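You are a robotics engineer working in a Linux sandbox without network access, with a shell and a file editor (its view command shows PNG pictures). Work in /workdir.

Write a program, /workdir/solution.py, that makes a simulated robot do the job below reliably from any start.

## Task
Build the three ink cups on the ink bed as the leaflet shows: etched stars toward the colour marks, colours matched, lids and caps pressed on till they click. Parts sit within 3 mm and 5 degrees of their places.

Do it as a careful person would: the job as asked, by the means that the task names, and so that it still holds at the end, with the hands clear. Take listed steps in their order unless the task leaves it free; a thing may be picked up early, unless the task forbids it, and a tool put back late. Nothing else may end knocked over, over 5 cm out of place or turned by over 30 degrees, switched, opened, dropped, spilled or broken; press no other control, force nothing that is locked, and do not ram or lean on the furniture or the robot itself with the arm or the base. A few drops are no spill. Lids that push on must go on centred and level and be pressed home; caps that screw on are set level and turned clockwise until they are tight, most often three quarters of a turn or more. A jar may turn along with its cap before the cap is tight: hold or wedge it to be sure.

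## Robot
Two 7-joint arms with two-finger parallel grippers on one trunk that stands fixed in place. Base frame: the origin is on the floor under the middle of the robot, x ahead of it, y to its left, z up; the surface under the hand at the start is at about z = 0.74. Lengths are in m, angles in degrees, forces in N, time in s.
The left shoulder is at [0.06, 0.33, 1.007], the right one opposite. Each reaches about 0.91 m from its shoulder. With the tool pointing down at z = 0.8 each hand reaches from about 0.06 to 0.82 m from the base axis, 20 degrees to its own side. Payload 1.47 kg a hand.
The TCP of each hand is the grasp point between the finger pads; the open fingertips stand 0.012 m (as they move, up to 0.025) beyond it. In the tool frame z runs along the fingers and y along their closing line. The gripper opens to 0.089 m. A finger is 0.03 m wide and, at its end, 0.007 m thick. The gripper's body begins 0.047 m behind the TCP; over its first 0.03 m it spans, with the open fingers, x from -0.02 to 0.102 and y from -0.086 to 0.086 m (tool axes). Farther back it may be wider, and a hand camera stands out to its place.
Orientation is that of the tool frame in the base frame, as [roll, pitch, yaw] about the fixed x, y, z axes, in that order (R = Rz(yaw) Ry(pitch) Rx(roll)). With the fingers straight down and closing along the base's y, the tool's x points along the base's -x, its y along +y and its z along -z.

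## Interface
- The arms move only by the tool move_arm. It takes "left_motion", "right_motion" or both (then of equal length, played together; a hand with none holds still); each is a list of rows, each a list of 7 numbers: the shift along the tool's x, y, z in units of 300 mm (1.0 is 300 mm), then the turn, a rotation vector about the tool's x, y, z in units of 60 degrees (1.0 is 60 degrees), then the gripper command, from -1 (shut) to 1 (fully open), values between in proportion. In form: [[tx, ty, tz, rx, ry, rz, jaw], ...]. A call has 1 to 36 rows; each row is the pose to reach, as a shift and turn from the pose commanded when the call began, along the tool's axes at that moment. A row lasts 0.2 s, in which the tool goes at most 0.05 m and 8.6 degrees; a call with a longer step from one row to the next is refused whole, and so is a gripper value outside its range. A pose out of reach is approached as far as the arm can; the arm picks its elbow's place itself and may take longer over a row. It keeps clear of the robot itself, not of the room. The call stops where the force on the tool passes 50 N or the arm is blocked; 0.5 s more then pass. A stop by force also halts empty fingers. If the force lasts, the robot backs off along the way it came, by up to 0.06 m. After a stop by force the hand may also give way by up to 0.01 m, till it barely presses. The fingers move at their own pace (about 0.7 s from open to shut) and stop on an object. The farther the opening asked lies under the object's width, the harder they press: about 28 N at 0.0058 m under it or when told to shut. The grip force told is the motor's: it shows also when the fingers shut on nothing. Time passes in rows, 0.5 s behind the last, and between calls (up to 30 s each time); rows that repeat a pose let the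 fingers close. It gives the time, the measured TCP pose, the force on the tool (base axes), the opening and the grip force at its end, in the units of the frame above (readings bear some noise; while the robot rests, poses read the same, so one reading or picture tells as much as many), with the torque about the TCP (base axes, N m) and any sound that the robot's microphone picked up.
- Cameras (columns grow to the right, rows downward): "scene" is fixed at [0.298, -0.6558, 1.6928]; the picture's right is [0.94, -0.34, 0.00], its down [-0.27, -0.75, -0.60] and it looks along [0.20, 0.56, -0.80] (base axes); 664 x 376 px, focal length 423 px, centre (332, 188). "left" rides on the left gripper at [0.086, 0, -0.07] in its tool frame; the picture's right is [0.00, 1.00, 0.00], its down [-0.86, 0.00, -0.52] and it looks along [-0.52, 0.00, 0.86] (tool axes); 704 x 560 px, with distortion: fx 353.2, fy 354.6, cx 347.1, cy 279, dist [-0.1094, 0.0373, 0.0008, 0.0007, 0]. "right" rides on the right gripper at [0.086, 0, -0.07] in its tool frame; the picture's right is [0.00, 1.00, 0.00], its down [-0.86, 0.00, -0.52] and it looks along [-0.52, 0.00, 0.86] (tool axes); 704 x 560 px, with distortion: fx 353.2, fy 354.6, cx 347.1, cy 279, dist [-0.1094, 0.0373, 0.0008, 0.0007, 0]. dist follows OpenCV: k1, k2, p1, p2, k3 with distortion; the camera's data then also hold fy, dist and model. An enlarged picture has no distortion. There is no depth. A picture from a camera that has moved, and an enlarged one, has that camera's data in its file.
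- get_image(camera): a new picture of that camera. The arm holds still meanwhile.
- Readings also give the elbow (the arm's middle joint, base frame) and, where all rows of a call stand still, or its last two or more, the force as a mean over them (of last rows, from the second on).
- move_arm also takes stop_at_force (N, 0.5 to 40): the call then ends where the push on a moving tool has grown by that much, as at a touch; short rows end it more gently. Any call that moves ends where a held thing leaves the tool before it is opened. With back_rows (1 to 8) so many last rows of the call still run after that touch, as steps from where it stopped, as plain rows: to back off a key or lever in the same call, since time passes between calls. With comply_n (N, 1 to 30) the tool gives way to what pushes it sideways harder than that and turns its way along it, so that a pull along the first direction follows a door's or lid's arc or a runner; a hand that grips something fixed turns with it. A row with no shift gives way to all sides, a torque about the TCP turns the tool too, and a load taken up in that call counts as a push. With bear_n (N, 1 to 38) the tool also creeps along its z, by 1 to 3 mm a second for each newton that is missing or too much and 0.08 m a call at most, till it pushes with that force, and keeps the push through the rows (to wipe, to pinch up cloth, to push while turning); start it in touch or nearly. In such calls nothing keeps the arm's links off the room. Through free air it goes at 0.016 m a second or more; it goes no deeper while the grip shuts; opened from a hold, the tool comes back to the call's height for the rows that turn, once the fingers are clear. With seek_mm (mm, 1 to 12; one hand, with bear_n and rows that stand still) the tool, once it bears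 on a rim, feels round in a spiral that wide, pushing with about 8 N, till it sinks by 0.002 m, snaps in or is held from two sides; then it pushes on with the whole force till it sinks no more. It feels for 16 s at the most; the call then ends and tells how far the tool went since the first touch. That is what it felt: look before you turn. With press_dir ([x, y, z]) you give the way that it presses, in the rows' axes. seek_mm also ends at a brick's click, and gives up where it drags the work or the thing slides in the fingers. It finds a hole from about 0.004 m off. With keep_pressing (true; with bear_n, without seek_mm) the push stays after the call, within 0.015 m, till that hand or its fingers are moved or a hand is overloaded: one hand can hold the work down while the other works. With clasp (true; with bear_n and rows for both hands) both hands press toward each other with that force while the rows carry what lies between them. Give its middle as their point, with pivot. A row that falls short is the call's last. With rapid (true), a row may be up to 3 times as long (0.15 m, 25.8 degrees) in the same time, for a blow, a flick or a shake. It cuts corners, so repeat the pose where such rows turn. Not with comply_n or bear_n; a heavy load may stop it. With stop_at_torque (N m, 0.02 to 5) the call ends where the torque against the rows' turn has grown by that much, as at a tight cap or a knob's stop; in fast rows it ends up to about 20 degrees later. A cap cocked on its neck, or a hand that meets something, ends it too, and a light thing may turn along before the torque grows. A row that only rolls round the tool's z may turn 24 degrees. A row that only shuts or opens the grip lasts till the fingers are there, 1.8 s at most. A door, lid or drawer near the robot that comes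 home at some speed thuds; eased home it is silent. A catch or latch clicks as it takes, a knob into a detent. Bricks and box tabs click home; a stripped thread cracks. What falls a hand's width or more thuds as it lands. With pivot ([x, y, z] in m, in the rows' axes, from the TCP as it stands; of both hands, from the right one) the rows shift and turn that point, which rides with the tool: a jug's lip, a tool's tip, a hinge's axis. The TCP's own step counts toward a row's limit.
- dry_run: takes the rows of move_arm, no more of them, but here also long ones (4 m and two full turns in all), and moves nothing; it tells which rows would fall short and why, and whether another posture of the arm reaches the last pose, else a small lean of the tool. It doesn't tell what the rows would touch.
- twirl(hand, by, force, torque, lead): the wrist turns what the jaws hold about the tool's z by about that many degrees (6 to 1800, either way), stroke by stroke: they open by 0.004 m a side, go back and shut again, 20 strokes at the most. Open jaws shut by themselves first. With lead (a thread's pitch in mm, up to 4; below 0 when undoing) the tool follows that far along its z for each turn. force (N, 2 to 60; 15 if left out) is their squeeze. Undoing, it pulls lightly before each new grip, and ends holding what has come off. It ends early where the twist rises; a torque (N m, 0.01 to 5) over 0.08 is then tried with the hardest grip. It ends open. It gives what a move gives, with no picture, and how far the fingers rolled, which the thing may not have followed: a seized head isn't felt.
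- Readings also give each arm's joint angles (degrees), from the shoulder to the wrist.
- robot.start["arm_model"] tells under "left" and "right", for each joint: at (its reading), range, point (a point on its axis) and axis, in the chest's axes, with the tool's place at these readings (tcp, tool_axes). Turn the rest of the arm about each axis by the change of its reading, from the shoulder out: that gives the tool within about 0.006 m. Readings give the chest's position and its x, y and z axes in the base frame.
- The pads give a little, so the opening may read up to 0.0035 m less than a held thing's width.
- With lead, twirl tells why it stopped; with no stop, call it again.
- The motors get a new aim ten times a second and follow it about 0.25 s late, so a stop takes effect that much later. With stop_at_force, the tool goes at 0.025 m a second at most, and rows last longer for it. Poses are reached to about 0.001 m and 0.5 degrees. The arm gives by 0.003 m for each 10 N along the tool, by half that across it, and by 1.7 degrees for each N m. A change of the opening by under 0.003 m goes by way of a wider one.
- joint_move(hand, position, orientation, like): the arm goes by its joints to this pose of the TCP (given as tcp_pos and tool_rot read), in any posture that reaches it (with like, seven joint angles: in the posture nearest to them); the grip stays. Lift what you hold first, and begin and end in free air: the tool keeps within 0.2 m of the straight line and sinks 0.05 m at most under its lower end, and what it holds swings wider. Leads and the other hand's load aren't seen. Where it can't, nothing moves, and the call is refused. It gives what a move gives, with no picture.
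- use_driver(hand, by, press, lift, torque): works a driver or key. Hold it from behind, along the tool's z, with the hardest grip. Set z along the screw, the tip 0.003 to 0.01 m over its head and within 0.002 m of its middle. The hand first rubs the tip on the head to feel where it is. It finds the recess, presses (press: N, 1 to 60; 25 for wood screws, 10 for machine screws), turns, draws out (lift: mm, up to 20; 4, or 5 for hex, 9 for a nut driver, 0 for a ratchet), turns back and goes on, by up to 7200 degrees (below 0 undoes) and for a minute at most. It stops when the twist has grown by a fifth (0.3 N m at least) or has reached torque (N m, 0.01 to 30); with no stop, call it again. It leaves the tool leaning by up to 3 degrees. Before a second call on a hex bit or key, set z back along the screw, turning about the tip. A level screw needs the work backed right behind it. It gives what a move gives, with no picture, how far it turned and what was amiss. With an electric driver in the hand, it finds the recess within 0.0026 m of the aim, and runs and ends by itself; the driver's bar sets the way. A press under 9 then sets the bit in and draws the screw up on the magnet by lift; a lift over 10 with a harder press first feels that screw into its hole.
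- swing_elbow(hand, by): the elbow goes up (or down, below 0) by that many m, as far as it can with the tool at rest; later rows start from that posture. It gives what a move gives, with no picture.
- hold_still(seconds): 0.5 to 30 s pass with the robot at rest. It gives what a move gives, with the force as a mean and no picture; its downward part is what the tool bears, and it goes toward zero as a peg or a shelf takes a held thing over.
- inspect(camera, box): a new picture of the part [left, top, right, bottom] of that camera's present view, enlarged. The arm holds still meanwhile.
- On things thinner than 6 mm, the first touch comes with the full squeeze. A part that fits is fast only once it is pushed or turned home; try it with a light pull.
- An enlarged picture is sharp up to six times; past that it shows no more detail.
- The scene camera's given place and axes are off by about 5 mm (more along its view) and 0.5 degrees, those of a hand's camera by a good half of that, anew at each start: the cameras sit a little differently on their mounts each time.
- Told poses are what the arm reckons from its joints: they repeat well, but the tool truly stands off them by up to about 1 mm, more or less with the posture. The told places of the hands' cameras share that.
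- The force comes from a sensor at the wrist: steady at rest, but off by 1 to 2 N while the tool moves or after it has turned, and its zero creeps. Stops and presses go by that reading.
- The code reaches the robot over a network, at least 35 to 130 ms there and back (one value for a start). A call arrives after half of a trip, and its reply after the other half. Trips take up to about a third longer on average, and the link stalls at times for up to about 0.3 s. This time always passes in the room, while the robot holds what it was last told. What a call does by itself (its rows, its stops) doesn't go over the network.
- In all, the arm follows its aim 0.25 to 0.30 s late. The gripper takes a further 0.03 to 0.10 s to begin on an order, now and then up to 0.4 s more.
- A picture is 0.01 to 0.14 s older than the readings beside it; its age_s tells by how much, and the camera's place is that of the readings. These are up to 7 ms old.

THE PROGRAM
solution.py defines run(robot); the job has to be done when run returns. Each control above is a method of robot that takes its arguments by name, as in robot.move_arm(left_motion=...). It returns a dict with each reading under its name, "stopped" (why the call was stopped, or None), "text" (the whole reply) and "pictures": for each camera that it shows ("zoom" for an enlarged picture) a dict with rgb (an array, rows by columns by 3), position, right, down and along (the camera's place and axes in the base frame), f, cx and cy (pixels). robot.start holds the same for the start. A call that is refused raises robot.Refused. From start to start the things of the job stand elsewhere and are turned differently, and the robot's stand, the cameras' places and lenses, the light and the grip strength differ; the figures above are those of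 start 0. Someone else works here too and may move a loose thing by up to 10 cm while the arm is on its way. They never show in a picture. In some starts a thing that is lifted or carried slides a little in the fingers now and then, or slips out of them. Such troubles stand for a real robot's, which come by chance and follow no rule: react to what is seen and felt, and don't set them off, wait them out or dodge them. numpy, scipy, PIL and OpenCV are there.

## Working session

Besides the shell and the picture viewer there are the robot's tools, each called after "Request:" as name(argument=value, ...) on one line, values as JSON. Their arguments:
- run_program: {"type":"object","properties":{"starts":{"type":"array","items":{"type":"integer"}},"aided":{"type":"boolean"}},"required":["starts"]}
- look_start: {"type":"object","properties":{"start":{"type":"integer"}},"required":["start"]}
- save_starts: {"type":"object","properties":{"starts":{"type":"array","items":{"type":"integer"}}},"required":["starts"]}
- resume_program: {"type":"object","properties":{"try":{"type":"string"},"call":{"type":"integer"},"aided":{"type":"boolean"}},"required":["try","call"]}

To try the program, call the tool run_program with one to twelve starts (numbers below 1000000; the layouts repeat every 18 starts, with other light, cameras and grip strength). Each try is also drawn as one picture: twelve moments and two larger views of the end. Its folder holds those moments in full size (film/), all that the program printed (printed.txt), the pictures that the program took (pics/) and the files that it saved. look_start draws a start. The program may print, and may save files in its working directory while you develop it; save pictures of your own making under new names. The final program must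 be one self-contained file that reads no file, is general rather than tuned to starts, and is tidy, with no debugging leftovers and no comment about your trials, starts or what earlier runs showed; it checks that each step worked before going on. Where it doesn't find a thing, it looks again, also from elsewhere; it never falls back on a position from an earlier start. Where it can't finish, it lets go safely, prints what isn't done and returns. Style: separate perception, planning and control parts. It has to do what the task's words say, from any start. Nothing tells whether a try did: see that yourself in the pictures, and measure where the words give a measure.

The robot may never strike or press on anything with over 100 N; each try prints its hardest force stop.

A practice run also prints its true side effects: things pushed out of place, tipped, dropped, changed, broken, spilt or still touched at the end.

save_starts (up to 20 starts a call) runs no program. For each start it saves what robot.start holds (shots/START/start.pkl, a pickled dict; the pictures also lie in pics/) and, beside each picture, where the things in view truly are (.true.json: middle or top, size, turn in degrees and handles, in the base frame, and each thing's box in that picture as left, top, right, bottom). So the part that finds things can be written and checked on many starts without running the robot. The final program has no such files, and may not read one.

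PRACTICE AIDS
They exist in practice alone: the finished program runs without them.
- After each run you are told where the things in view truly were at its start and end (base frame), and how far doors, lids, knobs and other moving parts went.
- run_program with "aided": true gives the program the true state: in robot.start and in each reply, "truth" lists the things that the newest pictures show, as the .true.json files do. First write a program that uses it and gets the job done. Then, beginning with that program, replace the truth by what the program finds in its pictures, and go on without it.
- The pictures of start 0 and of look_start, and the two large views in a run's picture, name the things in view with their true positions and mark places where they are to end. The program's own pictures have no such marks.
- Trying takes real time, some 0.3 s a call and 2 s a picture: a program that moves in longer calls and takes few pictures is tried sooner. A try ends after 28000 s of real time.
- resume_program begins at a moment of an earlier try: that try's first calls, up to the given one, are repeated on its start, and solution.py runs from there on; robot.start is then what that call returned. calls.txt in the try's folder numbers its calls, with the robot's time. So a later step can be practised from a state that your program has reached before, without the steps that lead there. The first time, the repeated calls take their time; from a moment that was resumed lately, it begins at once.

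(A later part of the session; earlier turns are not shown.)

```bash
cd /workdir; cat src/c_planning.py
```

```text
# ============================================================================
# Planning
# ============================================================================

PLAY = 12.0     # how much wider than a thing the fingers open round it


def lattice(corners, spacing):
    """Balls, as rows of a middle and a radius, that stand for a convex piece."""
    share = np.linspace(0, 1, int(np.ptp(corners, axis=0).max() / spacing) + 2)[:, None, None, None]
    points = (corners[:, None] * share + corners * (1 - share)).reshape(-1, 3)
    points = points[np.unique(np.rint(points / spacing), axis=0, return_index=True)[1]]
    points = np.vstack([points, corners])
    return np.c_[points, np.full(len(points), max(0.0, spacing - 6) / 3)]


@lru_cache(maxsize=None)
def hand_balls(opening):
    fingers = [lattice(piece, spacing) for piece, spacing in zip(finger_pieces(opening), (4, 4, 6, 6, 9, 9, 10, 10))]
    return np.vstack(fingers + [lattice(block.corners(), 15) for block in HAND_BODY])


@lru_cache(maxsize=None)
def outermost_balls(width):
    """Those that can be the hand's lowest while it shuts on a thing of this width."""
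    balls = np.vstack([hand_balls(round(width)), hand_balls(round(width + PLAY))])
    return balls[ConvexHull(balls[:, :3]).vertices]


@dataclass(eq=False)
class Grip:
    entry: np.ndarray           # the tool in the thing's frame as the fingers shut
    hold: np.ndarray            # and once the thing has lined up with the pads
    width: float
    cost: float
    sink: float = 0.0           # how much deeper the fingers feel for something to rest on
    spread: float = 3.0         # by how much more than the width the shut fingers may stand open

    @property
    def opening(self):
        return self.width + PLAY

    def is_shut_on_it(self, opening):
        return self.width - min(4.0, self.width / 3) < opening < self.width + self.spread


def pinch(place, width, azimuth, lean):
    """The tool pose whose pads take an upright line from this point upward."""
    sine = np.sin(np.radians(lean))
    rise = min(2.5, FINGER_HALF_WIDTH * abs(sine))
    forward = rise / sine - np.sign(sine) * FINGER_HALF_WIDTH if sine else 0.0
    axes = attitude(azimuth, lean)
    return pose_of(place + rise * UP - axes @ (forward, 0, fingertip(width)), axes)


def rib_grips():
    """Grips on the frame's rib, right down on its sheet; one that comes in rolled tips the frame over to the pads."""
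    grips = []
    for azimuth, lean, roll, y in product((-90, 90), (0, 10, 20, 30, 40), range(-36, 37, 6), range(-60, 61, 20)):
        hold = pinch(np.array([RIB_X, y, 5.0]), RIB_WIDTH, azimuth, lean)
        entry = nudge(np.r_[0, 0, 0, roll, 0, 0], upright(RIB_X, y, 13, azimuth)) @ hold
        lowest = carried(entry, np.vstack(finger_pieces(RIB_WIDTH + PLAY)[:2]))[:, 2].min()
        deeper = pose_of((0, 0, (2.0 - lowest) / entry[2, 2]))
        cost = (lean / 25) ** 2 + (roll / 18) ** 2 + (y / 35) ** 2
        grips.append(Grip(entry @ deeper, hold @ deeper, RIB_WIDTH, cost, sink=3.0, spread=9.0))
    return grips


@lru_cache(maxsize=None)
def grips_of(shape):
    """The grips with which a thing can be fitted into its seat."""
    if shape is FRAME:
        return rib_grips()
    width = GRIP_WIDTHS[shape]
    heights = {PLATE: [2.5], RING: [2.5, 5], BARREL: [22], CORE: [39.5, 42.5], LID: [3], CAP: [2.5]}[shape]
    ways = [(0, 0)] if shape.is_round else product((0, 180), (0, -12, 12))
    grips = []
    for (azimuth, x), z, lean in product(ways, heights, (-15, 0, 10, 20, 28, 35, 42, 50, 57)):
        pose = pinch(np.array([x, 0, z]), width, azimuth, lean)
        grips.append(Grip(pose, pose, width, (lean / 20) ** 2 + (x / 10) ** 2 + (z - heights[0]) / 10 + (lean < 0)))
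    return grips


@lru_cache(maxsize=None)
def all_grips_of(shape):
    """Those, and grips from all round on a thing's flanks for when it does not stand upright."""
    flanks = [(2 * radius, line(low * UP, high * UP, 0.5)[:, :3], 0) for radius, low, high in shape.walls]
    if shape is PLATE:
        flanks = [(GRIP_WIDTHS[PLATE], line((-40, 0, 5), (40, 0, 5), 0.5)[:, :3], azimuth) for azimuth in (0, 180)]
    grips = list(grips_of(shape))
    ways = product(flanks, (0.15, 0.5, 0.85), range(-180, 180, 10), (-11, 0, 11), (3, 7, 13))
    for (width, flank, azimuth), share, lean, across, depth in ways:
        axes, anchor, tip = attitude(azimuth, lean), flank[int(share * len(flank))], fingertip(width)
        pose = pose_of(anchor - axes @ (across, 0, tip - depth), axes)
        x, _, z = carried(inverse(pose), flank).T
        held = flank[(np.abs(x) < FINGER_HALF_WIDTH) & (z < tip)]
        fingers = np.vstack([hand_balls(round(width + play)) for play in (3, PLAY)])
        if len(held) >= 10 and (shape.distance(carried(pose, fingers[:, :3])) - fingers[:, 3]).min() > 0.8:
            lever = np.linalg.norm(held.mean(0) - shape.height / 2 * UP)
            grips.append(Grip(pose, pose, width, 1.0 + 40 / len(held) + 3 / depth + (lever / 18) ** 2))
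    return grips


class Reach:
    """Which tool poses one arm can take."""
    TO_WRIST, WRIST_OFFSET = 247.0, 76.0
    SHORTEST, EASY, LONGEST = 215.0, 615.0, 640.0      # from the shoulder to the wrist's joint
    TWIST = 170.0                                      # of the azimuth against the arm's heading

    def __init__(self, shoulder):
        self.shoulder = shoulder
        self.parking = np.array([shoulder[0] + 290, shoulder[1] * 1.3, 1000, 0, 10, 0])

    def wrist(self, poses):
        along = poses[..., :3, 2]
        behind = poses[..., :3, 3] - self.TO_WRIST * along
        aside = self.shoulder - behind
        aside = aside - along * (aside * along).sum(-1, keepdims=True)
        return behind + self.WRIST_OFFSET * aside / np.linalg.norm(aside, axis=-1, keepdims=True)

    def stretch(self, poses):
        return np.linalg.norm(self.wrist(poses) - self.shoulder, axis=-1)

    def heading(self, places):
        way = places[..., :3] - self.shoulder
        return np.degrees(np.arctan2(way[..., 1], way[..., 0]))

    def distance(self, place):
        return np.linalg.norm((place[:3] - self.shoulder)[:2])

    def cost(self, poses):
        """How awkward it is to work at these poses and just above them; infinite out of reach."""
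        stretch = np.maximum(self.stretch(poses), self.stretch(pose_of(40 * UP) @ poses))
        azimuth = np.degrees(np.arctan2(poses[..., 0, 1], -poses[..., 1, 1]))
        twist = np.abs(wrapped(azimuth - self.heading(poses[..., 3])))
        cost = (np.maximum(stretch - self.EASY, 0) / 18) ** 2 + (np.maximum(300 - stretch, 0) / 70) ** 2
        possible = (stretch > self.SHORTEST) & (stretch < self.LONGEST) & (twist < self.TWIST)
        return np.where(possible, cost + (twist / 170) ** 2, np.inf)

    def stance(self, pose):
        return stance_of(pose, self.heading(pose[:3, 3]))

    def nearer(self, stance, by):
        way = (self.shoulder - stance[:3]) * [1, 1, 0]
        return shifted(stance, by * way / np.linalg.norm(way))

    def eased(self, stance):
        """The stance half way to one, at the same height, in which all joints have room."""
        plain = np.r_[self.nearer(stance, self.distance(stance) - 480)[:3], self.heading(stance), 20, 0]
        return (stance + plain) / 2

    def drawn_in(self, stance):
        """The stance, moved level toward the shoulder as far as it must be."""
        for _ in range(8):
            excess = self.stretch(tool_pose(stance)) - self.LONGEST
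            if excess < 0.1:
                break
            stance = self.nearer(stance, excess)
        return stance


def arm_balls(reach, pose, opening, load=None):
    """Balls that stand for the hand, for the forearm and for what the hand holds at this pose."""
    balls = hand_balls(round(opening))
    if load is not None:
        points = carried(load.pose, load.shape.surface)
        balls = np.vstack([balls, np.c_[points, np.zeros(len(points))]])
    wrist = reach.wrist(pose)
    forearm = wrist + np.linspace(0, 0.4, 6)[:, None] * (reach.shoulder - wrist)
    return np.vstack([np.c_[carried(pose, balls[:, :3]), balls[:, 3]], np.c_[forearm, np.full(6, 60.0)]])


def clearances(balls, things, table):
    """The balls' distances from the table and from each thing that is near them."""
    lowest = balls[:, 2] - balls[:, 3]
    gaps = [lowest.min() - table.z]
    for thing in things:
        corners = thing.corners
        near = (balls[:, :3] + balls[:, 3:] > corners.min(0) - 30) & (balls[:, :3] - balls[:, 3:] < corners.max(0) + 30)
        near = balls[near.all(1)]
        if len(near):
            gaps.append((thing.distance(near[:, :3]) - near[:, 3]).min())
    return np.array(gaps)


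SPINS = np.array([upright(0, 0, 0, yaw) for yaw in range(0, 360, 10)])


def spins_of(shape, pose):
    """The poses that are all the same to a thing of this shape; the first has its y axis level."""
    return pose @ upright(0, 0, 0, bearing(pose[2])) @ SPINS if shape.is_round else pose[None]


class Site:
    """The ways in which the hands can take a thing that has one of these poses, or set it down so.

    The cost of the tool's lean is 1 at the angle given as steep. A thing may be let go from as high as
    the drop, where the hand would else touch the table. Coming things count as if they were there.
    """

    def __init__(self, planner, thing, poses, grips, taking=False, steep=np.inf, drop=0.0, costs=0.0, coming=()):
        self.planner, self.thing, self.pose, self.grips, self.coming = planner, thing, poses[0], grips, list(coming)
        self.poses = poses @ np.array([grip.entry if taking else grip.hold for grip in grips])[:, None]
        widths, lift = np.array([grip.width for grip in grips]), np.zeros(self.poses.shape[:2])
        for width in set(widths):
            balls, heights = outermost_balls(width), self.poses[widths == width, :, 2]
            lowest = (heights[..., :3] @ balls[:, :3].T - balls[:, 3]).min(-1) + heights[..., 3]
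            lift[widths == width] = np.maximum(planner.world.table.z + 1.2 - lowest, 0)
        self.poses[..., 2, 3] += lift
        roll = np.degrees(np.arcsin(np.clip(self.poses[..., 2, 1], -1, 1)))
        lean = np.degrees(np.arccos(np.clip(-self.poses[..., 2, 2], -1, 1)))
        ease = np.where((lift <= drop + 0.5) & (np.abs(roll) < 40) & (lean < 85),
                        costs + lift / 3 + (roll / 25) ** 2 + (lean / steep) ** 2, np.inf)
        self.costs = {hand: ease + reach.cost(self.poses) for hand, reach in planner.reaches.items()}
        self.bounds = {hand: costs.min(1) for hand, costs in self.costs.items()}
        self.grip_costs = np.array([grip.cost for grip in grips])
        self.stands = {}

    def stand(self, hand, index):
        """The cost and the tool pose of the best way with this hand and grip."""
        if (hand, index) not in self.stands:
            best, costs = (np.inf, None), self.costs[hand][index]
            others = self.planner.obstacles(hand, self.thing) + self.coming
            for spin in np.argsort(costs)[:len(SPINS)]:
                if costs[spin] >= best[0]:
                    break
                pose = self.poses[index, spin]
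                cost = costs[spin] + self.planner.crowding(hand, pose, self.grips[index], others)
                best = (cost, pose) if cost < best[0] else best
            self.stands[hand, index] = best
        return self.stands[hand, index]

    def least_cost(self):
        least = np.inf
        for bound, hand, index in ranked({hand: self.grip_costs + self.bounds[hand] for hand in self.bounds}):
            if bound < least:
                least = min(least, self.grip_costs[index] + self.stand(hand, index)[0])
        return least


class InHand:
    """Stands for the site of a thing that a hand holds already."""

    def __init__(self, hand, thing, grip):
        self.thing, self.pose, self.grips = thing, thing.pose, [grip]
        self.bounds, self.grip_costs = {hand: np.zeros(1)}, np.zeros(1)

    def stand(self, hand, index):
        return 0.0, None


def ranked(bounds):
    return sorted((bound, hand, index) for hand in bounds for index, bound in enumerate(bounds[hand]) if bound < np.inf)


@dataclass(eq=False)
class Carry:
    """One hand takes a thing at one tool pose and sets it down at another."""
    cost: float
    thing: Thing
    hand: str
    grip: Grip
    pick: np.ndarray
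    put: np.ndarray
    step: Step = None           # the step that it does; without one the thing is left on the table

    @property
    def goal(self):
        """The thing as it is let go."""
        return replace(self.thing, pose=self.put @ inverse(self.grip.hold))


class Planner:
    """Chooses what to carry next, and the hands, grips, stops on the table and routes for it."""
    STOP_COST = 4.0
    ELBOW_ROOM = 300.0          # between a working hand and a parked one
    HIGH = 940.0                # where a hand can swing about freely

    def __init__(self, reaches, world):
        self.reaches, self.world = reaches, world
        self.failed = []        # hands and tool poses at which something went wrong

    # Room

    def obstacles(self, hand, *without):
        parked = [Thing(PARKED_HAND, upright(*reach.parking[:3]))
                  for other, reach in self.reaches.items() if other != hand]
        return [thing for thing in self.world.things if thing not in without] + parked

    def crowding(self, hand, pose, grip, others):
        """The cost of how close the opened hand comes to things; infinite if it would touch one."""
        if any(other.shape is PARKED_HAND and gap(other.pose, pose) < self.ELBOW_ROOM for other in others):
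            return np.inf
        gaps = clearances(arm_balls(self.reaches[hand], pose, grip.opening), others, self.world.table)
        repeats = sum(other == hand and np.abs(twist_of(inverse(pose) @ old)).max() < 15 for other, old in self.failed)
        return (np.maximum(9 - gaps[1:], 0) ** 2).sum() / 25 + 2.0 * repeats if gaps.min() > 1.0 else np.inf

    def can_stand(self, hand, stance, opening, thing=None):
        pose, reach = tool_pose(stance), self.reaches[hand]
        gaps = clearances(arm_balls(reach, pose, opening), self.obstacles(hand, thing), self.world.table)
        return gaps[0] > -2 and gaps[1:].min(initial=0) > -0.8 and reach.stretch(pose) < reach.LONGEST + 4

    def spare_room(self, hand, stance, opening, load=None):
        """How much farther from everything the hand and its load are than they must be on their way."""
        balls = arm_balls(self.reaches[hand], tool_pose(stance), opening, load)
        berth = 18 if load is None else 11 + load.shape.radius / 10
        return clearances(balls, self.obstacles(hand), self.world.table).min() - berth

    def free_spots(self, thing, apart=25):
        """Poses on the table at which a thing would lie so far apart from all others."""
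        shape, table = thing.shape, self.world.table
        places = grid(520, 40) + (560, self.world.bed.pose[1, 3], table.z)
        places = places[(table.margin(places) > 110) & (places[:, 0] > 370) & (places[:, 0] < 770)]
        outline = np.vstack([shape.outline[::3, :3], shape.skin[::3]]) * [1, 1, 0]
        spots = []
        for yaw in [0] if shape.is_round else range(0, 360, 30):
            points = places[:, None] + outline @ turned(yaw * UP).T
            room = np.min([other.plan_distance(points).min(1) for other in self.world.things if other is not thing], 0)
            spots += [upright(*place, yaw) for place in places[(room > apart) & (table.margin(points).min(1) > 90)]]
        return spots

    # Carries

    def site(self, thing, pose, **options):
        return Site(self, thing, spins_of(thing.shape, pose), grips_of(thing.shape), **options)

    @staticmethod
    def bounds(source, target):
        """For each hand and grip, a cost that a carry between two sites cannot undercut."""
        own = source.grip_costs + gap(source.pose, target.pose) / 600
        return {hand: own + source.bounds[hand] + target.bounds[hand] for hand in source.bounds}

    def carry(self, source, target, limit=np.inf):
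        """The cheapest carry between two sites, if one costs less than the limit."""
        best = None
        for cost, hand, index in ranked(self.bounds(source, target)):
            for site in source, target:
                cost += site.stand(hand, index)[0] - site.bounds[hand][index] if cost < limit else 0
            if cost < limit:
                limit, best = cost, Carry(cost, source.thing, hand, source.grips[index],
                                          source.stand(hand, index)[1], target.stand(hand, index)[1])
        return best

    def carry_by_stop(self, source, target, limit=np.inf, coming=()):
        """The first of two carries by way of a stop on the table, if they cost less than the limit."""
        stops, best = [], None
        for spot in self.free_spots(source.thing):
            down, up = self.site(source.thing, spot), self.site(source.thing, spot, taking=True, coming=coming)
            legs = [min(map(np.min, self.bounds(*leg).values())) for leg in ((source, down), (up, target))]
            stops.append((sum(legs) + self.STOP_COST, down, up))
        for rank, (bound, down, up) in enumerate(sorted(stops, key=lambda stop: stop[0])[:60]):
            if bound >= limit or best and rank > 12:
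                break
            first = self.carry(source, down, limit - self.STOP_COST)
            second = first and self.carry(up, target, limit - self.STOP_COST - first.cost)
            if second:
                limit = first.cost + second.cost + self.STOP_COST
                best = replace(first, cost=limit)
        return best

    def fitting(self, step):
        """The first carry on the cheapest way by which a part gets to a step's seat."""
        seat, parts, best = self.world.seat_of(step), self.world.parts_for(step), None
        sites = [(self.site(part, part.pose, taking=True), self.site(part, seat, steep=18))
                 for part in [part for part in parts if self.world.is_astray(part)] or parts]
        for source, target in sites:
            best = self.carry(source, target, best.cost if best else np.inf) or best
        best = best and replace(best, step=step)
        for least, source, target in sorted(((source.least_cost(), source, target) for source, target in sites),
                                            key=lambda option: option[0]):
            if least + target.least_cost() + self.STOP_COST + 0.5 < (best.cost if best else np.inf):
                best = self.carry_by_stop(source, target, best.cost if best else np.inf) or best
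        return best

    def making_way(self, stages):
        """A carry that takes a part out of a nook that the stages to come would make, if there is such a part."""
        seats, coming = {key: thing.pose for key, thing in self.world.seated.items()}, []
        for step in (step for stage in stages for step in stage):
            seats[step.key] = seats[step.base_key] @ upright(*step.place)
            coming.append(Thing(step.shape, seats[step.key]))
        for part in self.world.loose():
            if part.shape is not stages[0][0].shape and self.world.bed.plan_distance(part.middle) < 160:
                now, later = (self.site(part, part.pose, taking=True, coming=things) for things in ((), coming))
                if later.least_cost() > now.least_cost() + self.STOP_COST:
                    carry = self.carry_by_stop(now, self.site(part, seats[part.shape, 1], steep=18), coming=coming)
                    if carry is not None:
                        return carry
        return None

    def landing(self, source, spot, tilt):
        """The site from which a thing that is let go comes to rest on a spot at this tilt."""
        shape, spins = source.thing.shape, SPINS if source.thing.shape.is_round else SPINS[:1]
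        shares, leeway = np.array([0, -0.5, 0.5, -1, 1]), STEADY_TILTS[shape]
        tilts = leeway * shares
        if tilt:
            headings = [reach.heading(spot[:3, 3]) for reach in self.reaches.values()]
            spins = [upright(0, 0, 0, heading + side) for heading in headings for side in (-90, 90)]
            tilts, shares = np.r_[tilt + 16 * shares, -tilt + 16 * shares], np.tile(shares, 2)
        poses = np.array([spot @ spin @ shape.resting(turned((0, angle, 0))) for spin in spins for angle in tilts])
        costs = np.tile(4 * shares ** 2, len(spins))
        return Site(self, source.thing, poses, source.grips, steep=45, drop=10, costs=costs)

    def ways_down(self, source, tilt):
        """Carries that leave a thing on the table at this tilt, not far off, the cheapest first."""
        def remoteness(spot):
            return gap(spot, source.pose) / 2 + min(abs(self.reaches[hand].distance(spot[:3, 3]) - 500)
                                                    for hand in source.bounds)

        for apart, choice in ((60, np.s_[:10]), (25, np.s_[:120:4])):
            spots = sorted(self.free_spots(source.thing, apart), key=remoteness)[choice]
            carries = [self.carry(source, self.landing(source, spot, tilt)) for spot in spots]
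            if any(carries):
                break
        return sorted(filter(None, carries), key=lambda carry: carry.cost)

    def righting(self, thing, pose, stops):
        """The first carry of a way that leaves a thing upright on the table, after so many stops in other attitudes."""
        source = Site(self, thing, spins_of(thing.shape, pose), all_grips_of(thing.shape), taking=True, steep=45)
        grips = [grip for grip, *bounds in zip(source.grips, *source.bounds.values()) if min(bounds) < np.inf]
        if not grips or source.least_cost() == np.inf:
            return None
        source = Site(self, thing, spins_of(thing.shape, pose), grips, taking=True, steep=45)
        tilts = [tilt for tilt in REST_TILTS[thing.shape][1:] if tilt < slant_of(pose) + 45] if stops else [0]
        for carry in (carry for tilt in tilts for carry in self.ways_down(source, tilt)[:2]):
            if not stops or self.righting(thing, carry.goal.at_rest(self.world.table.z), stops - 1):
                return carry
        return None

    def tidying(self, things):
        """The first carry that helps to stand one of the things upright on a free spot."""
        carries = (self.righting(thing, thing.pose, stops) for thing in things for stops in range(3))
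        return next(filter(None, carries), None)

    def way_out(self, hand, thing, grip):
        """A carry by which a hand sets what it holds down on the table, upright if it can."""
        source = InHand(hand, thing, grip)
        return next((carry for tilt in REST_TILTS[thing.shape] for carry in self.ways_down(source, tilt)), None)

    def huddle(self, parts):
        """The loose things close to those of the parts that no hand can take as it must, and then these parts."""
        parts = [part for part in parts if self.site(part, part.pose, taking=True).least_cost() == np.inf]
        return [other for other in self.world.loose()
                if any(other is not part and other.distance(part.corners).min() < 60 for part in parts)] + parts

    def next_step(self, stage):
        """The row is filled from the end that is farther from the parts."""
        offsets = [part.middle[1] - self.world.bed.pose[1, 3] for step in stage for part in self.world.parts_for(step)]
        middle = [step for step in stage if step.station == 1 and len(stage) < 3]
        return (middle or stage)[-1 if sum(offsets) > 0 else 0]

    def next_carry(self, stages):
        """What to do next: stand fallen parts up, make way, fit a part, or else clear the room round one."""
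        world, step = self.world, self.next_step(stages[0])
        fallen = [part for part in world.loose() if world.is_astray(part) and part.shape is not FRAME]
        carry = self.tidying(sorted(fallen, key=lambda part: -part.middle[2]))
        if carry is None and step.shape is not PLATE:
            carry = self.making_way(stages)
        return carry or self.fitting(step) or self.tidying(self.huddle(world.parts_for(step)))

    # Routes

    def lookout(self, hand, stance, opening, load=None):
        """A stance over a working one, from which the hand's camera sees the work past what it holds."""
        azimuth, lean = np.radians(stance[3:5])
        back = 0 if load is None else -60 * np.tan(max(lean, 0)) * np.array([np.cos(azimuth), np.sin(azimuth), 0])
        rise = 40 if load is not None and load.shape is FRAME else 85       # the frame hides the pins from any height
        return self.first_clear(hand, shifted(stance, back + rise * UP), opening, load)

    def first_clear(self, hand, stance, opening, load=None):
        """The lowest stance in reach, from this one upward, that keeps its distance from everything."""
        for _ in range(40):
            option = self.reaches[hand].drawn_in(stance)
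            room = self.spare_room(hand, option, opening, load)
            if room >= 0 or stance[2] > self.HIGH + 200:
                break
            stance = shifted(stance, np.clip(1 - room, 5, 25) * UP)
        return option

    def entry(self, hand, goal):
        """A high stance on the way from the parking place to a goal."""
        reach, stance = self.reaches[hand], np.r_[goal[:2], max(goal[2], self.HIGH), goal[3:5], 0]
        return self.first_clear(hand, reach.nearer(stance, max(reach.distance(stance) - 620, 0)), FULL_OPENING)

    def ways(self, hand, start, goal):
        """Level ways between two stances: straight, bent to either side, and by a place with room to turn."""
        reach, middle = self.reaches[hand], (start + goal) / 2
        aside = turned((bearing(goal - start) + 90) * UP)[:, 0]
        yield [start, goal]
        for offset in (-60, 60, -130, 130):
            yield [start, shifted(middle, offset * aside), goal]
        for depth in (120, 240):
            hub = reach.nearer(middle, min(depth, reach.distance(middle) - 380))[:3]
            yield [start, np.r_[hub, start[3:]], np.r_[hub, goal[3:]], goal]

    def route(self, hand, start, goal, opening, load=None):
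        """Stances that lead from the start over what is between to the goal; a load is carried low and gently."""
        reach, table = self.reaches[hand], self.world.table
        level, stride = (max(start[2], goal[2]), 40) if load is None else (min(start[2], goal[2]), 25)
        least, best = np.inf, None
        for way in self.ways(hand, *(np.r_[end[:2], level, end[3:]] for end in (start, goal))):
            stances = between(way, stride, 8)
            cost = len(stances) + sum(max(90 - table.margin(stance), 0) / 10 + max(330 - reach.distance(stance), 0) / 10
                                      for stance in stances if load is not None)
            heights = []
            for stance in stances:
                if cost < least:
                    heights.append(self.first_clear(hand, stance, opening, load)[2])
                    cost += (heights[-1] - level) / 12 if heights[-1] < self.HIGH + 200 else np.inf
            if cost < least:
                heights = np.max([np.r_[heights[:1], heights[:-1]], heights, np.r_[heights[1:], heights[-1:]]], 0)
                least, best = cost, [np.r_[stance[:2], z, stance[3:]] for stance, z in zip(stances, heights)]
        return best and [reach.drawn_in(stance) for stance in between([start, *best, goal], stride, 8)[1:] or [goal]]


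def between(stances, length, angle):
    """The stances, with others between them so that no step is longer than this."""
    path = [stances[0]]
    for start, end in zip(stances, stances[1:]):
        change = end - start
        count = int(np.ceil(max(np.linalg.norm(change[:3]) / length, np.abs(change[3:]).sum() / angle) - 1e-6))
        path += [start + change * (k + 1) / count for k in range(count)]
    return path


def stance_to_hold(load, pose, like):
    """The stance at which a held thing has a pose; a round one may be turned so as to keep the azimuth."""
    stance = stance_of(pose @ inverse(load.pose), like[3])
    if load.shape.is_round:
        turn = nudge(np.r_[0, 0, 0, 0, 0, like[3] - stance[3]], pose_of(pose[:3, 3]))
        stance = stance_of(turn @ pose @ inverse(load.pose), like[3])
    return stance


def approach_to(pick, thing, grip):
    """The stance just over a thing from which the open fingers come down along its sides."""
    pose = tool_pose(pick)
    across = (pose @ inverse(grip.entry) @ grip.hold)[:3, 1]
    rise = thing.corners[:, 2].max() - carried(pose, np.vstack(finger_pieces(grip.width)[:2]))[:, 2].min()
    return shifted(pick, min(rise + 12, 90) * (UP - across * across[2]))


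def viewpoint(point, azimuth, lean, distance):
    """The stance at which a point lies in the middle of the hand's picture."""
    return np.r_[point - attitude(azimuth, lean) @ (CAMERA_PLACE + distance * CAMERA_ALONG), azimuth, lean, 0]
```

```bash
cd /workdir; cat src/d_control.py
```

```text
# ============================================================================
# Control
# ============================================================================

class Trouble(Exception):
    """Something went wrong that another try may mend."""


class Cramped(Trouble):
    """The arm's joints kept it from a stance."""


class Stuck(Exception):
    """The job cannot be finished."""


class Arm:
    """One arm with its hand and camera. It takes true stances and speaks to the robot in told ones."""

    def __init__(self, robot, hand):
        start = robot.start
        self.robot, self.hand, self.side = robot, hand, 1 if hand == 'left' else -1
        shoulder = start['chest position'] + np.dot(start['arm_model'][hand]['point'][0], start['chest axes'])
        self.reach = Reach(1000 * shoulder)
        wrist_turn = self.side * start[f'{hand}_joint angles'][6]
        self.aim = np.r_[0, 0, 0, self.reach.heading(1000 * np.array(start[f'{hand}_tcp_pos'])) + wrist_turn, 0, 0]
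        self.note(start)
        self.aim = self.told            # the told stance that the robot was last sent to
        self.is_cramped = False         # whether its joints have kept it from a stance
        self.opening = FULL_OPENING     # what the fingers were last told
        self.load = None                # what they hold, with its pose in the tool's frame
        self.dropped = None             # what has slipped out of them, with its pose where that was
        self.eye = Eye(inverse(tool_pose(self.told)) @ camera_pose(start['pictures'][hand]))

    def note(self, reply):
        axes = Rotation.from_euler('xyz', reply[f'{self.hand}_tool_rot'], degrees=True).as_matrix()
        self.told = stance_of(pose_of(1000 * np.array(reply[f'{self.hand}_tcp_pos']), axes), self.aim[3])
        self.width, self.joints = 1000 * reply[f'{self.hand}_grip_width'], reply[f'{self.hand}_joint angles']
        self.force = np.linalg.norm(reply[f'{self.hand}_contact_force'])

    def error(self, stance):
        return np.r_[self.eye.offset + attitude(*stance[3:]) @ self.eye.shift, 0, 0, 0]

    @property
    def stance(self):
        return self.told + self.error(self.told)

    @property
    def pose(self):
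        return tool_pose(self.stance)

    @property
    def held(self):
        """What the hand holds, with its pose in the base frame."""
        return replace(self.load, pose=self.pose @ self.load.pose)

    @property
    def is_wound_up(self):
        """Whether the arm is far from a plain posture, in which alone its told poses have been calibrated."""
        return self.is_cramped or abs(self.joints[2]) > 95 or abs(self.joints[4]) > 120 or self.joints[5] < 5

    def send(self, path, **options):
        """One call through told stances; tells whether it was stopped."""
        start, jaw = self.aim, float(np.clip(2 * self.opening / FULL_OPENING - 1, -1, 1))
        rows = [[*(twist_of(inverse(tool_pose(start)) @ tool_pose(stance)) / np.repeat((300, 60), 3)).tolist(), jaw]
                for stance in path]
        reply = self.robot.move_arm(**{f'{self.hand}_motion': rows}, **options)
        self.aim = path[-1]
        self.note(reply)
        if reply['stopped'] or 'bear_n' in options:
            self.aim = self.told
        if self.load is not None:
            self.load.clicked |= any(sound in str(reply.get('heard')) for sound in ('snap', 'click'))
            if self.width < 0.6 * GRIP_WIDTHS[self.load.shape] or 'left the tool' in reply['text']:
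                path = np.array([start, *path])
                earlier = path[max(np.abs(path - self.told).sum(1).argmin() - 2, 0)]
                self.dropped = replace(self.load, pose=tool_pose(earlier + self.error(earlier)) @ self.load.pose)
                self.load = None
                raise Trouble(f'the {self.dropped} slipped out of the fingers')
        return bool(reply['stopped'])

    def move(self, stances):
        """Goes through the stances in free air and comes to rest."""
        goals = [stance - self.error(stance) for stance in stances]
        for _ in range(3):
            path = between([self.aim] + goals, 48, 8.4)[1:] + goals[-1:]
            for first in range(0, len(path), 36):
                if self.send(path[first:first + 36]) or self.force > 12:
                    self.aim = self.told
                    raise Trouble('the hand was stopped on its way')
            miss, goals = self.told - self.aim, goals[-1:]
            if np.abs(miss).max() < 3:
                self.aim = self.aim + miss * np.repeat((0.5, 0.3), 3)
                return
            self.aim = self.told
            if np.abs(miss).max() > 25:
                break
        self.is_cramped = True
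        raise Cramped('the hand fell short of its goal')

    def swing(self, stance):
        """Goes by its joints to a high stance, in a plain posture; tells whether it could."""
        goal, heading = stance - self.error(stance), self.reach.heading(stance)
        plain = [-self.side * heading, 0, 0, 120, 0, 60, self.side * wrapped(stance[3] - heading)]
        orientation = Rotation.from_matrix(attitude(*goal[3:])).as_euler('xyz', degrees=True)
        try:
            reply = self.robot.joint_move(hand=self.hand, position=(goal[:3] / 1000).tolist(),
                                          orientation=orientation.tolist(), like=[float(angle) for angle in plain])
        except self.robot.Refused:
            return False
        self.aim, self.is_cramped = goal, False
        self.note(reply)
        if reply['stopped']:
            self.aim = self.told
        return not reply['stopped']

    def feel(self, stance, force=4.0):
        """Goes slowly to a stance, or till it touches something; tells whether it did."""
        start, goal = self.aim, stance - self.error(stance)
        touched = self.send(between([start, goal], 3, 2)[1:37] or [goal], stop_at_force=force)
        if touched:
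            way = (goal - start)[:3]
            self.aim = start + (goal - start) * ((self.told - start)[:3] @ way) / (way @ way)
        return touched

    def bear(self, force, seek=None):
        """Presses down; with seek it feels round, so many mm wide, for a place to sink into."""
        options = {'seek_mm': seek} if seek else {}
        self.send([self.aim] * (3 if seek else 8), bear_n=force,
                  press_dir=(-UP @ attitude(*self.aim[3:])).tolist(), **options)

    def grip(self, opening):
        self.opening = opening
        self.send([self.aim])

    def release(self, opening):
        """Lets the load go; gives it with its pose in the base frame."""
        thing, self.load = self.held, None
        self.grip(opening)
        return thing

    def picture(self):
        return self.robot.get_image(camera=self.hand)['pictures'][self.hand]

    def look(self):
        sight = Sight(self.picture(), self.eye, self.width)
        self.told = stance_of(sight.told_tool, self.aim[3])
        return sight


class Builder:
    """Does the job step by step and checks each step."""
    ROUND = ((420, 420), (420, 130), (600, 130), (780, 130), (780, 420), (600, 420))
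    TRIES = 20                  # carries that may go by without a step done

    def __init__(self, robot):
        self.arms = {hand: Arm(robot, hand) for hand in ('left', 'right')}
        self.world = self.planner = None
        self.working = None     # the arm that is not parked
        self.carry = None       # the carry that was begun last
        self.botched = set()    # steps whose part felt as if it were home and was not

    # Moving about

    def go(self, arm, stance, opening=None):
        """Takes the working arm to a stance by a clear route."""
        widest = arm.width if arm.load else max(arm.width, opening or 0)
        if opening is not None and arm.load is None and self.planner.spare_room(arm.hand, arm.stance, widest) < 0:
            self.go(arm, self.planner.lookout(arm.hand, arm.stance, arm.width))
        route = self.planner.route(arm.hand, arm.stance, stance, widest, arm.load)
        if route is None:
            raise Trouble('there is no clear route')
        arm.opening = arm.opening if opening is None else opening
        arm.move(route)

    def travel(self, arm, stance, opening):
        """Takes an empty hand to a stance, in a plain posture and with the other one parked."""
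        if self.working is not arm or arm.is_wound_up:
            self.park()
            self.working = arm
            arm.swing(self.planner.entry(arm.hand, stance))
        self.go(arm, stance, opening)

    def park(self):
        arm = self.working
        if arm is not None:
            try:
                self.go(arm, np.r_[arm.reach.parking[:3], arm.stance[3:]] if arm.is_cramped else arm.reach.parking)
            except Cramped:
                if arm.stance[2] < Planner.HIGH:
                    raise
            if arm.is_wound_up and not arm.swing(arm.reach.parking):
                arm.move([arm.reach.parking])
        self.working = None

    def ease(self):
        """Gives room to the joints of a working arm that they have stopped."""
        arm = self.working
        if arm is not None and arm.is_cramped:
            with suppress(Cramped):
                self.go(arm, self.planner.first_clear(arm.hand, arm.reach.eased(arm.stance), arm.width, arm.load))

    def view(self, place, distance, turn, lean):
        """A picture of a place, taken by the hand that is better placed for it."""
        arm = min(self.arms.values(), key=lambda arm: arm.reach.distance(place) - 120 * (arm is self.working))
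        stance = viewpoint(place, arm.reach.heading(place) + turn, lean, distance)
        stance = arm.reach.nearer(stance, min(arm.reach.distance(stance) - 330, 0))
        self.travel(arm, self.planner.first_clear(arm.hand, stance, FULL_OPENING), FULL_OPENING)
        return arm.look()

    # Finding things

    @staticmethod
    def tour(arm, stances):
        """Pictures from high stances, for as long as nothing is known of the table."""
        pictures = []
        for stance in map(arm.reach.drawn_in, [*stances, arm.reach.parking]):
            if not arm.swing(stance):
                arm.move([arm.reach.drawn_in(stance) for stance in between([arm.stance, stance], 48, 8.4)])
            if len(pictures) < len(stances):
                pictures.append(arm.picture())
        return pictures

    def touch_bed(self, arm):
        """Sets the shut fingertips on the floor of the bed's nearest pocket."""
        place, leans = carried(self.world.bed.pose, (0, arm.side * PITCH, 0)), np.arange(0, 51, 10)
        poses = np.array([pinch(place, 0, arm.reach.heading(place), lean) for lean in leans])
        stance = arm.reach.stance(poses[np.argmin(arm.reach.cost(poses) + (leans / 25) ** 2)])
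        if not self.planner.can_stand(arm.hand, shifted(stance, UP), 0):
            return []
        self.travel(arm, shifted(stance, 20 * UP), 0.0)
        arm.feel(shifted(stance, -5 * UP), 3.0)
        arm.bear(3)
        if np.abs(arm.stance - stance).max() > 4:
            return []
        point = np.array([-FINGER_HALF_WIDTH if stance[4] > 5 else 0, 0, fingertip(0)])
        return [Touch(arm.eye, tool_pose(arm.told), point)]

    def survey(self):
        """Looks the table over, calibrates the cameras and hands on the bed and takes stock."""
        def overhead(x, y):
            return viewpoint(np.array([x, y, TABLE_HEIGHT]), 0, 31, 320)

        def sights_from(arm, stances):
            return [Sight(picture, arm.eye, FULL_OPENING) for picture in self.tour(arm, stances)]

        arms, sights, angled = self.arms.values(), [], []
        for arm in arms:
            arm.move([arm.reach.parking])
        for arm in arms:
            pictures = self.tour(arm, [overhead(x, arm.side * y) for x, y in self.ROUND])
            arm.eye.adjust(pictures)
            sights += [Sight(picture, arm.eye, FULL_OPENING) for picture in pictures]
        bed = find_bed(sights)
        if bed is None:
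            for arm in arms:
                sights += sights_from(arm, [viewpoint(np.array([x, 0, TABLE_HEIGHT]), 0, 25, 400) for x in (500, 700)])
            bed = find_bed(sights)
        if bed is None:
            raise Stuck('the ink bed was not found')
        for arm in arms:
            end, wing = carried(bed.pose, (0, arm.side * 50, 0)), bed.pose[1, 3] + arm.side * 450
            stances = [overhead(x, wing) for x in (450, 720) if arm.side * wing > 500]
            stances += [viewpoint(end, arm.side * turn, lean, 240) for turn, lean in ((60, 8), (-20, 8), (-100, 15))]
            views = sights_from(arm, stances)
            sights, angled = sights + views[:-3], angled + views[-3:]
        self.map_out(bed, sights, angled, [])
        self.map_out(bed, sights, angled, [touch for arm in arms for touch in self.touch_bed(arm)])
        if self.world.wanting() or set(self.world.marks) != set(HUES):
            self.look_everywhere()

    def map_out(self, bed, sights, angled, touches):
        calibrate(bed, sights + angled, touches)
        self.world = World(bed, sights)
        self.planner = Planner({hand: arm.reach for hand, arm in self.arms.items()}, self.world)

    def look_everywhere(self):
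        """Looks the whole table over again, from other places than at first; gives the pictures."""
        world, sights = self.world, []
        for side in (1, -1):
            for x, y in ((450, 500), (650, 500), (850, 400), (850, 130), (650, 170), (450, 170)):
                sights.append(self.view(np.array([x, world.bed.pose[1, 3] + side * y, world.table.z]), 340, 0, 25))
        world.review(sights)
        if not world.lost():
            world.restock(sights)
        world.marks = [new or old for new, old in zip(mark_colours(world.bed, sights), world.marks)]
        return sights

    def search_near(self, thing, turns, distance, bar=CLEAR):
        """Searches round the place where a thing was lost, for it and for others that are lost near there."""
        sights = [self.view(thing.middle, distance, turn, 10) for turn in turns]
        self.world.review(sights)
        for lost in self.world.lost():
            if gap(lost.pose, thing.pose) < 120:
                self.world.find(lost, sights, lost.middle + grid(2 * Hunt.TILE, 2 * Hunt.TILE), bar)

    def search(self, thing):
        """Searches for a lost thing: close by, from other sides, all over the table, and last for faint signs of it."""
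        last_pose = thing.pose
        for turns, distance in (((0, 80, -80), 250), ((130, 40, -40, -130), 210)):
            if thing.lost:
                self.search_near(thing, turns, distance)
        if thing.lost:
            places = grid(900, 2 * Hunt.TILE) + self.world.bed.middle
            self.world.find(thing, self.look_everywhere(), places[self.world.table.margin(places) > -Hunt.TILE])
            if not thing.lost:
                thing.lost = True
                self.search_near(thing, (0, 80, -80), 250, FAINT)
        if thing.lost:
            thing.pose = last_pose
            self.search_near(thing, (100, 20, -60), 200, FAINT)
        if thing.lost:
            raise Stuck(f'the {thing} was not found again')

    # Handling parts

    def take(self, carry):
        """Picks a thing up; gives the arm that holds it."""
        arm, thing, grip = self.arms[carry.hand], carry.thing, carry.grip
        pick, planned = arm.reach.stance(carry.pick), thing.pose
        lookout = self.planner.lookout(arm.hand, np.r_[pick[:4], max(pick[4], -15), 0], grip.opening)
        self.travel(arm, lookout, grip.opening)
        sight = arm.look()
        self.world.review([sight])
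        seen = self.world.sighting(thing, [sight])
        if seen is None or not bears_out(seen, thing):
            thing.lost = True
            self.planner.failed.append((arm.hand, carry.pick))
            raise Trouble(f'the {thing} is not where it was')
        thing.pose, thing.lost = seen.pose, False
        if thing.shape is CAP and thing.fallen and self.world.is_reversed(thing, sight):
            thing.pose = thing.reversed()
            raise Trouble('the cap stands the other way up')
        pick = stance_of(thing.pose @ inverse(planned) @ carry.pick, pick[3])
        if self.world.lost() or not self.planner.can_stand(arm.hand, pick, grip.opening, thing):
            raise Trouble(f'things have moved round the {thing}')
        self.planner.failed.append((arm.hand, carry.pick))      # till it has worked
        self.go(arm, approach_to(pick, thing, grip))
        arm.feel(shifted(pick, -grip.sink * UP))
        if arm.stance[2] - pick[2] > 3:
            thing.lost = True
            raise Trouble(f'the fingers met something over the {thing}')
        arm.grip(0.0)
        if not grip.is_shut_on_it(arm.width):
            thing.lost = True
            arm.grip(grip.opening)
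            raise Trouble(f'the fingers did not shut on the {thing}')
        self.planner.failed.pop()
        slid = (inverse(arm.pose) @ tool_pose(pick))[:3, 3] * [1, 0, 1]
        arm.load = replace(thing, pose=pose_of(slid) @ inverse(grip.hold), clicked=False)
        self.world.things.remove(thing)
        return arm

    def look_with_load(self, arm, stance):
        """Carries the load to a stance and measures how it is held; gives the picture."""
        self.go(arm, stance)
        sight = arm.look()
        for span, swing in ((6, 9), (max(16, arm.load.shape.radius / 2), 45)):
            held = arm.held
            if fit_held(held, sight, span, swing):
                arm.load.pose = inverse(arm.pose) @ held.pose
                break
        return sight

    def set_down(self, arm, carry):
        """Sets the load down on the table."""
        put, table = arm.reach.stance(carry.put), self.world.table
        self.look_with_load(arm, self.planner.first_clear(arm.hand, put, arm.width, arm.load))
        put = stance_to_hold(arm.load, carry.goal.pose, put)
        if not self.planner.can_stand(arm.hand, shifted(put, 3 * UP), carry.grip.opening):
            raise Trouble(f'the {arm.load} sits badly in the fingers')
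        self.go(arm, shifted(put, 12 * UP))
        arm.feel(shifted(put, -4 * UP))
        thing = arm.release(carry.grip.opening)
        thing.pose, thing.lost = thing.at_rest(table.z), self.world.is_astray(thing)
        self.world.things.append(thing)

    def insert(self, arm, step, put, leeway):
        """Lowers the load into its seat and presses it home; tells whether it got there."""
        def height():
            return (arm.held.pose - tool_pose(put) @ arm.load.pose)[2, 3]

        def is_home():
            return arm.load.clicked if step.shape in CLICKING else step.is_felt_home(touch, height(), leeway)

        self.go(arm, shifted(put, (step.lead + 10) * UP))
        if not arm.feel(shifted(put, (step.catch + 2.5) * UP)):
            arm.feel(shifted(put, (put - arm.stance)[:3] * [1, 1, 0] - 3 * UP))
        touch = height()
        if touch > step.catch + 3.5:
            return False
        for force, seek in ((5, None), (7, 3), (7, 4)):
            if not is_home() or step in self.botched and seek != 4:
                arm.bear(force, seek)
        if step.shape in CLICKING:
            for force in (12, 18, 25)[:3 if step.shape is LID else 2]:
                if not is_home() and height() < step.catch - 1.5 + leeway:
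                    arm.bear(force)
        if is_home() and height() > 1.3:
            arm.bear(5)
        return is_home()

    def centre(self, arm, lid):
        """Eases a finished cup, which the hand holds by its cap, back to the middle of its play."""
        goal = arm.stance
        for _ in range(4):
            drift = self.world.drift(lid, arm.look(), arm.held)
            goal = shifted(goal, -0.8 * drift)
            if np.linalg.norm(drift) < 1.1 or arm.feel(goal):
                break

    def fit(self, arm, carry):
        """Fits the load into its seat, lets go and looks at how it sits there."""
        step, put, opening = carry.step, arm.reach.stance(carry.put), carry.grip.opening
        for leeway in (0, 0.4, 0.8, 1.2):
            sight = self.look_with_load(arm, self.planner.lookout(arm.hand, put, arm.width, arm.load))
            seat = self.world.seat_shown(step, sight, arm.held)
            put = stance_to_hold(arm.load, seat, put)
            if not self.planner.can_stand(arm.hand, put, opening):
                raise Trouble(f'the {arm.load} sits badly in the fingers')
            if self.insert(arm, step, put, leeway):
                break
        else:
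            self.planner.failed.append((arm.hand, carry.put))
            raise Trouble(f'the {arm.load} did not go home')
        if step.shape is CAP:
            self.centre(arm, self.world.seated[step.base_key])
        seat = self.world.seat_of(step)
        thing = replace(arm.release(opening), pose=seat, lost=True)
        self.world.things.append(thing)
        self.go(arm, self.planner.lookout(arm.hand, arm.stance, opening))
        sights = [arm.look()]
        seen = self.world.sighting(thing, sights, 9.0, 3.0)
        if seen is not None and settle(seen, sights, self.world.others(thing)) and seen.score > CLEAR:
            if step.is_done_by(seen, seat, 2.0):
                return self.world.add_to_work(thing, step)
        self.botched.add(step)
        raise Trouble(f'the {thing} does not look seated')

    def empty_hand(self):
        """Sets down what a hand still holds after some trouble, and notes what it has dropped."""
        self.ease()
        arm = self.working
        if arm is not None and arm.load is not None:
            hold = inverse(arm.load.pose)
            carry = self.planner.way_out(arm.hand, arm.held, replace(self.carry.grip, hold=hold))
            if carry is None:
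                raise Stuck(f'there is no room to set the {arm.load} down')
            self.set_down(arm, carry)
        if arm is not None and arm.dropped is not None:
            self.world.things.append(replace(arm.dropped, lost=True))
            arm.dropped = None

    def advance(self, stages):
        """Puts right what has gone wrong and makes the next carry."""
        world = self.world
        self.empty_hand()
        while world.lost():
            self.search(world.lost()[0])
        for step in stages[0]:
            for part in world.parts_for(step):
                if step.is_done_by(part, world.seat_of(step), 1.0):
                    return world.add_to_work(part, step)
        if not all(map(world.parts_for, stages[0])):
            self.look_everywhere()
            if not world.lost() and not all(map(world.parts_for, stages[0])):
                raise Stuck(f'a {stages[0][0].shape.name} is missing')
            return
        self.carry = self.planner.next_carry(stages)
        if self.carry is None:
            raise Stuck(f'no hand can bring {self.planner.next_step(stages[0])}')
        finish = self.set_down if self.carry.step is None else self.fit
        finish(self.take(self.carry), self.carry)

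    def build(self):
        self.survey()
        while stages_left(self.world.seated):
            done = len(self.world.seated)
            for _ in range(self.TRIES):
                try:
                    self.advance(stages_left(self.world.seated))
                except Trouble as trouble:
                    print(f'Trying again: {trouble}.')
                if len(self.world.seated) > done:
                    break
            else:
                raise Stuck('too many tries have failed')

    def withdraw(self):
        """Leaves both hands empty and clear of the work."""
        arm = self.working
        for _ in range(3):
            try:
                self.empty_hand()
                return self.park()
            except (Trouble, Stuck):
                if arm.load is not None:
                    arm.feel(shifted(arm.stance, -100 * UP))
                    self.world.things.append(arm.release(min(arm.width + PLAY, FULL_OPENING)))

    def undone(self):
        return [str(step) for stage in stages_left(self.world.seated if self.world else ()) for step in stage]


def run(robot):
    builder = Builder(robot)
    for task in builder.build, builder.withdraw:
        try:
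            task()
        except (Stuck, Trouble, robot.Refused) as reason:
            print(f'Stopped: {reason}.')
    undone = builder.undone()
    print('Not done: ' + ', '.join(undone) + '.' if undone else 'All three ink cups are built.')
```

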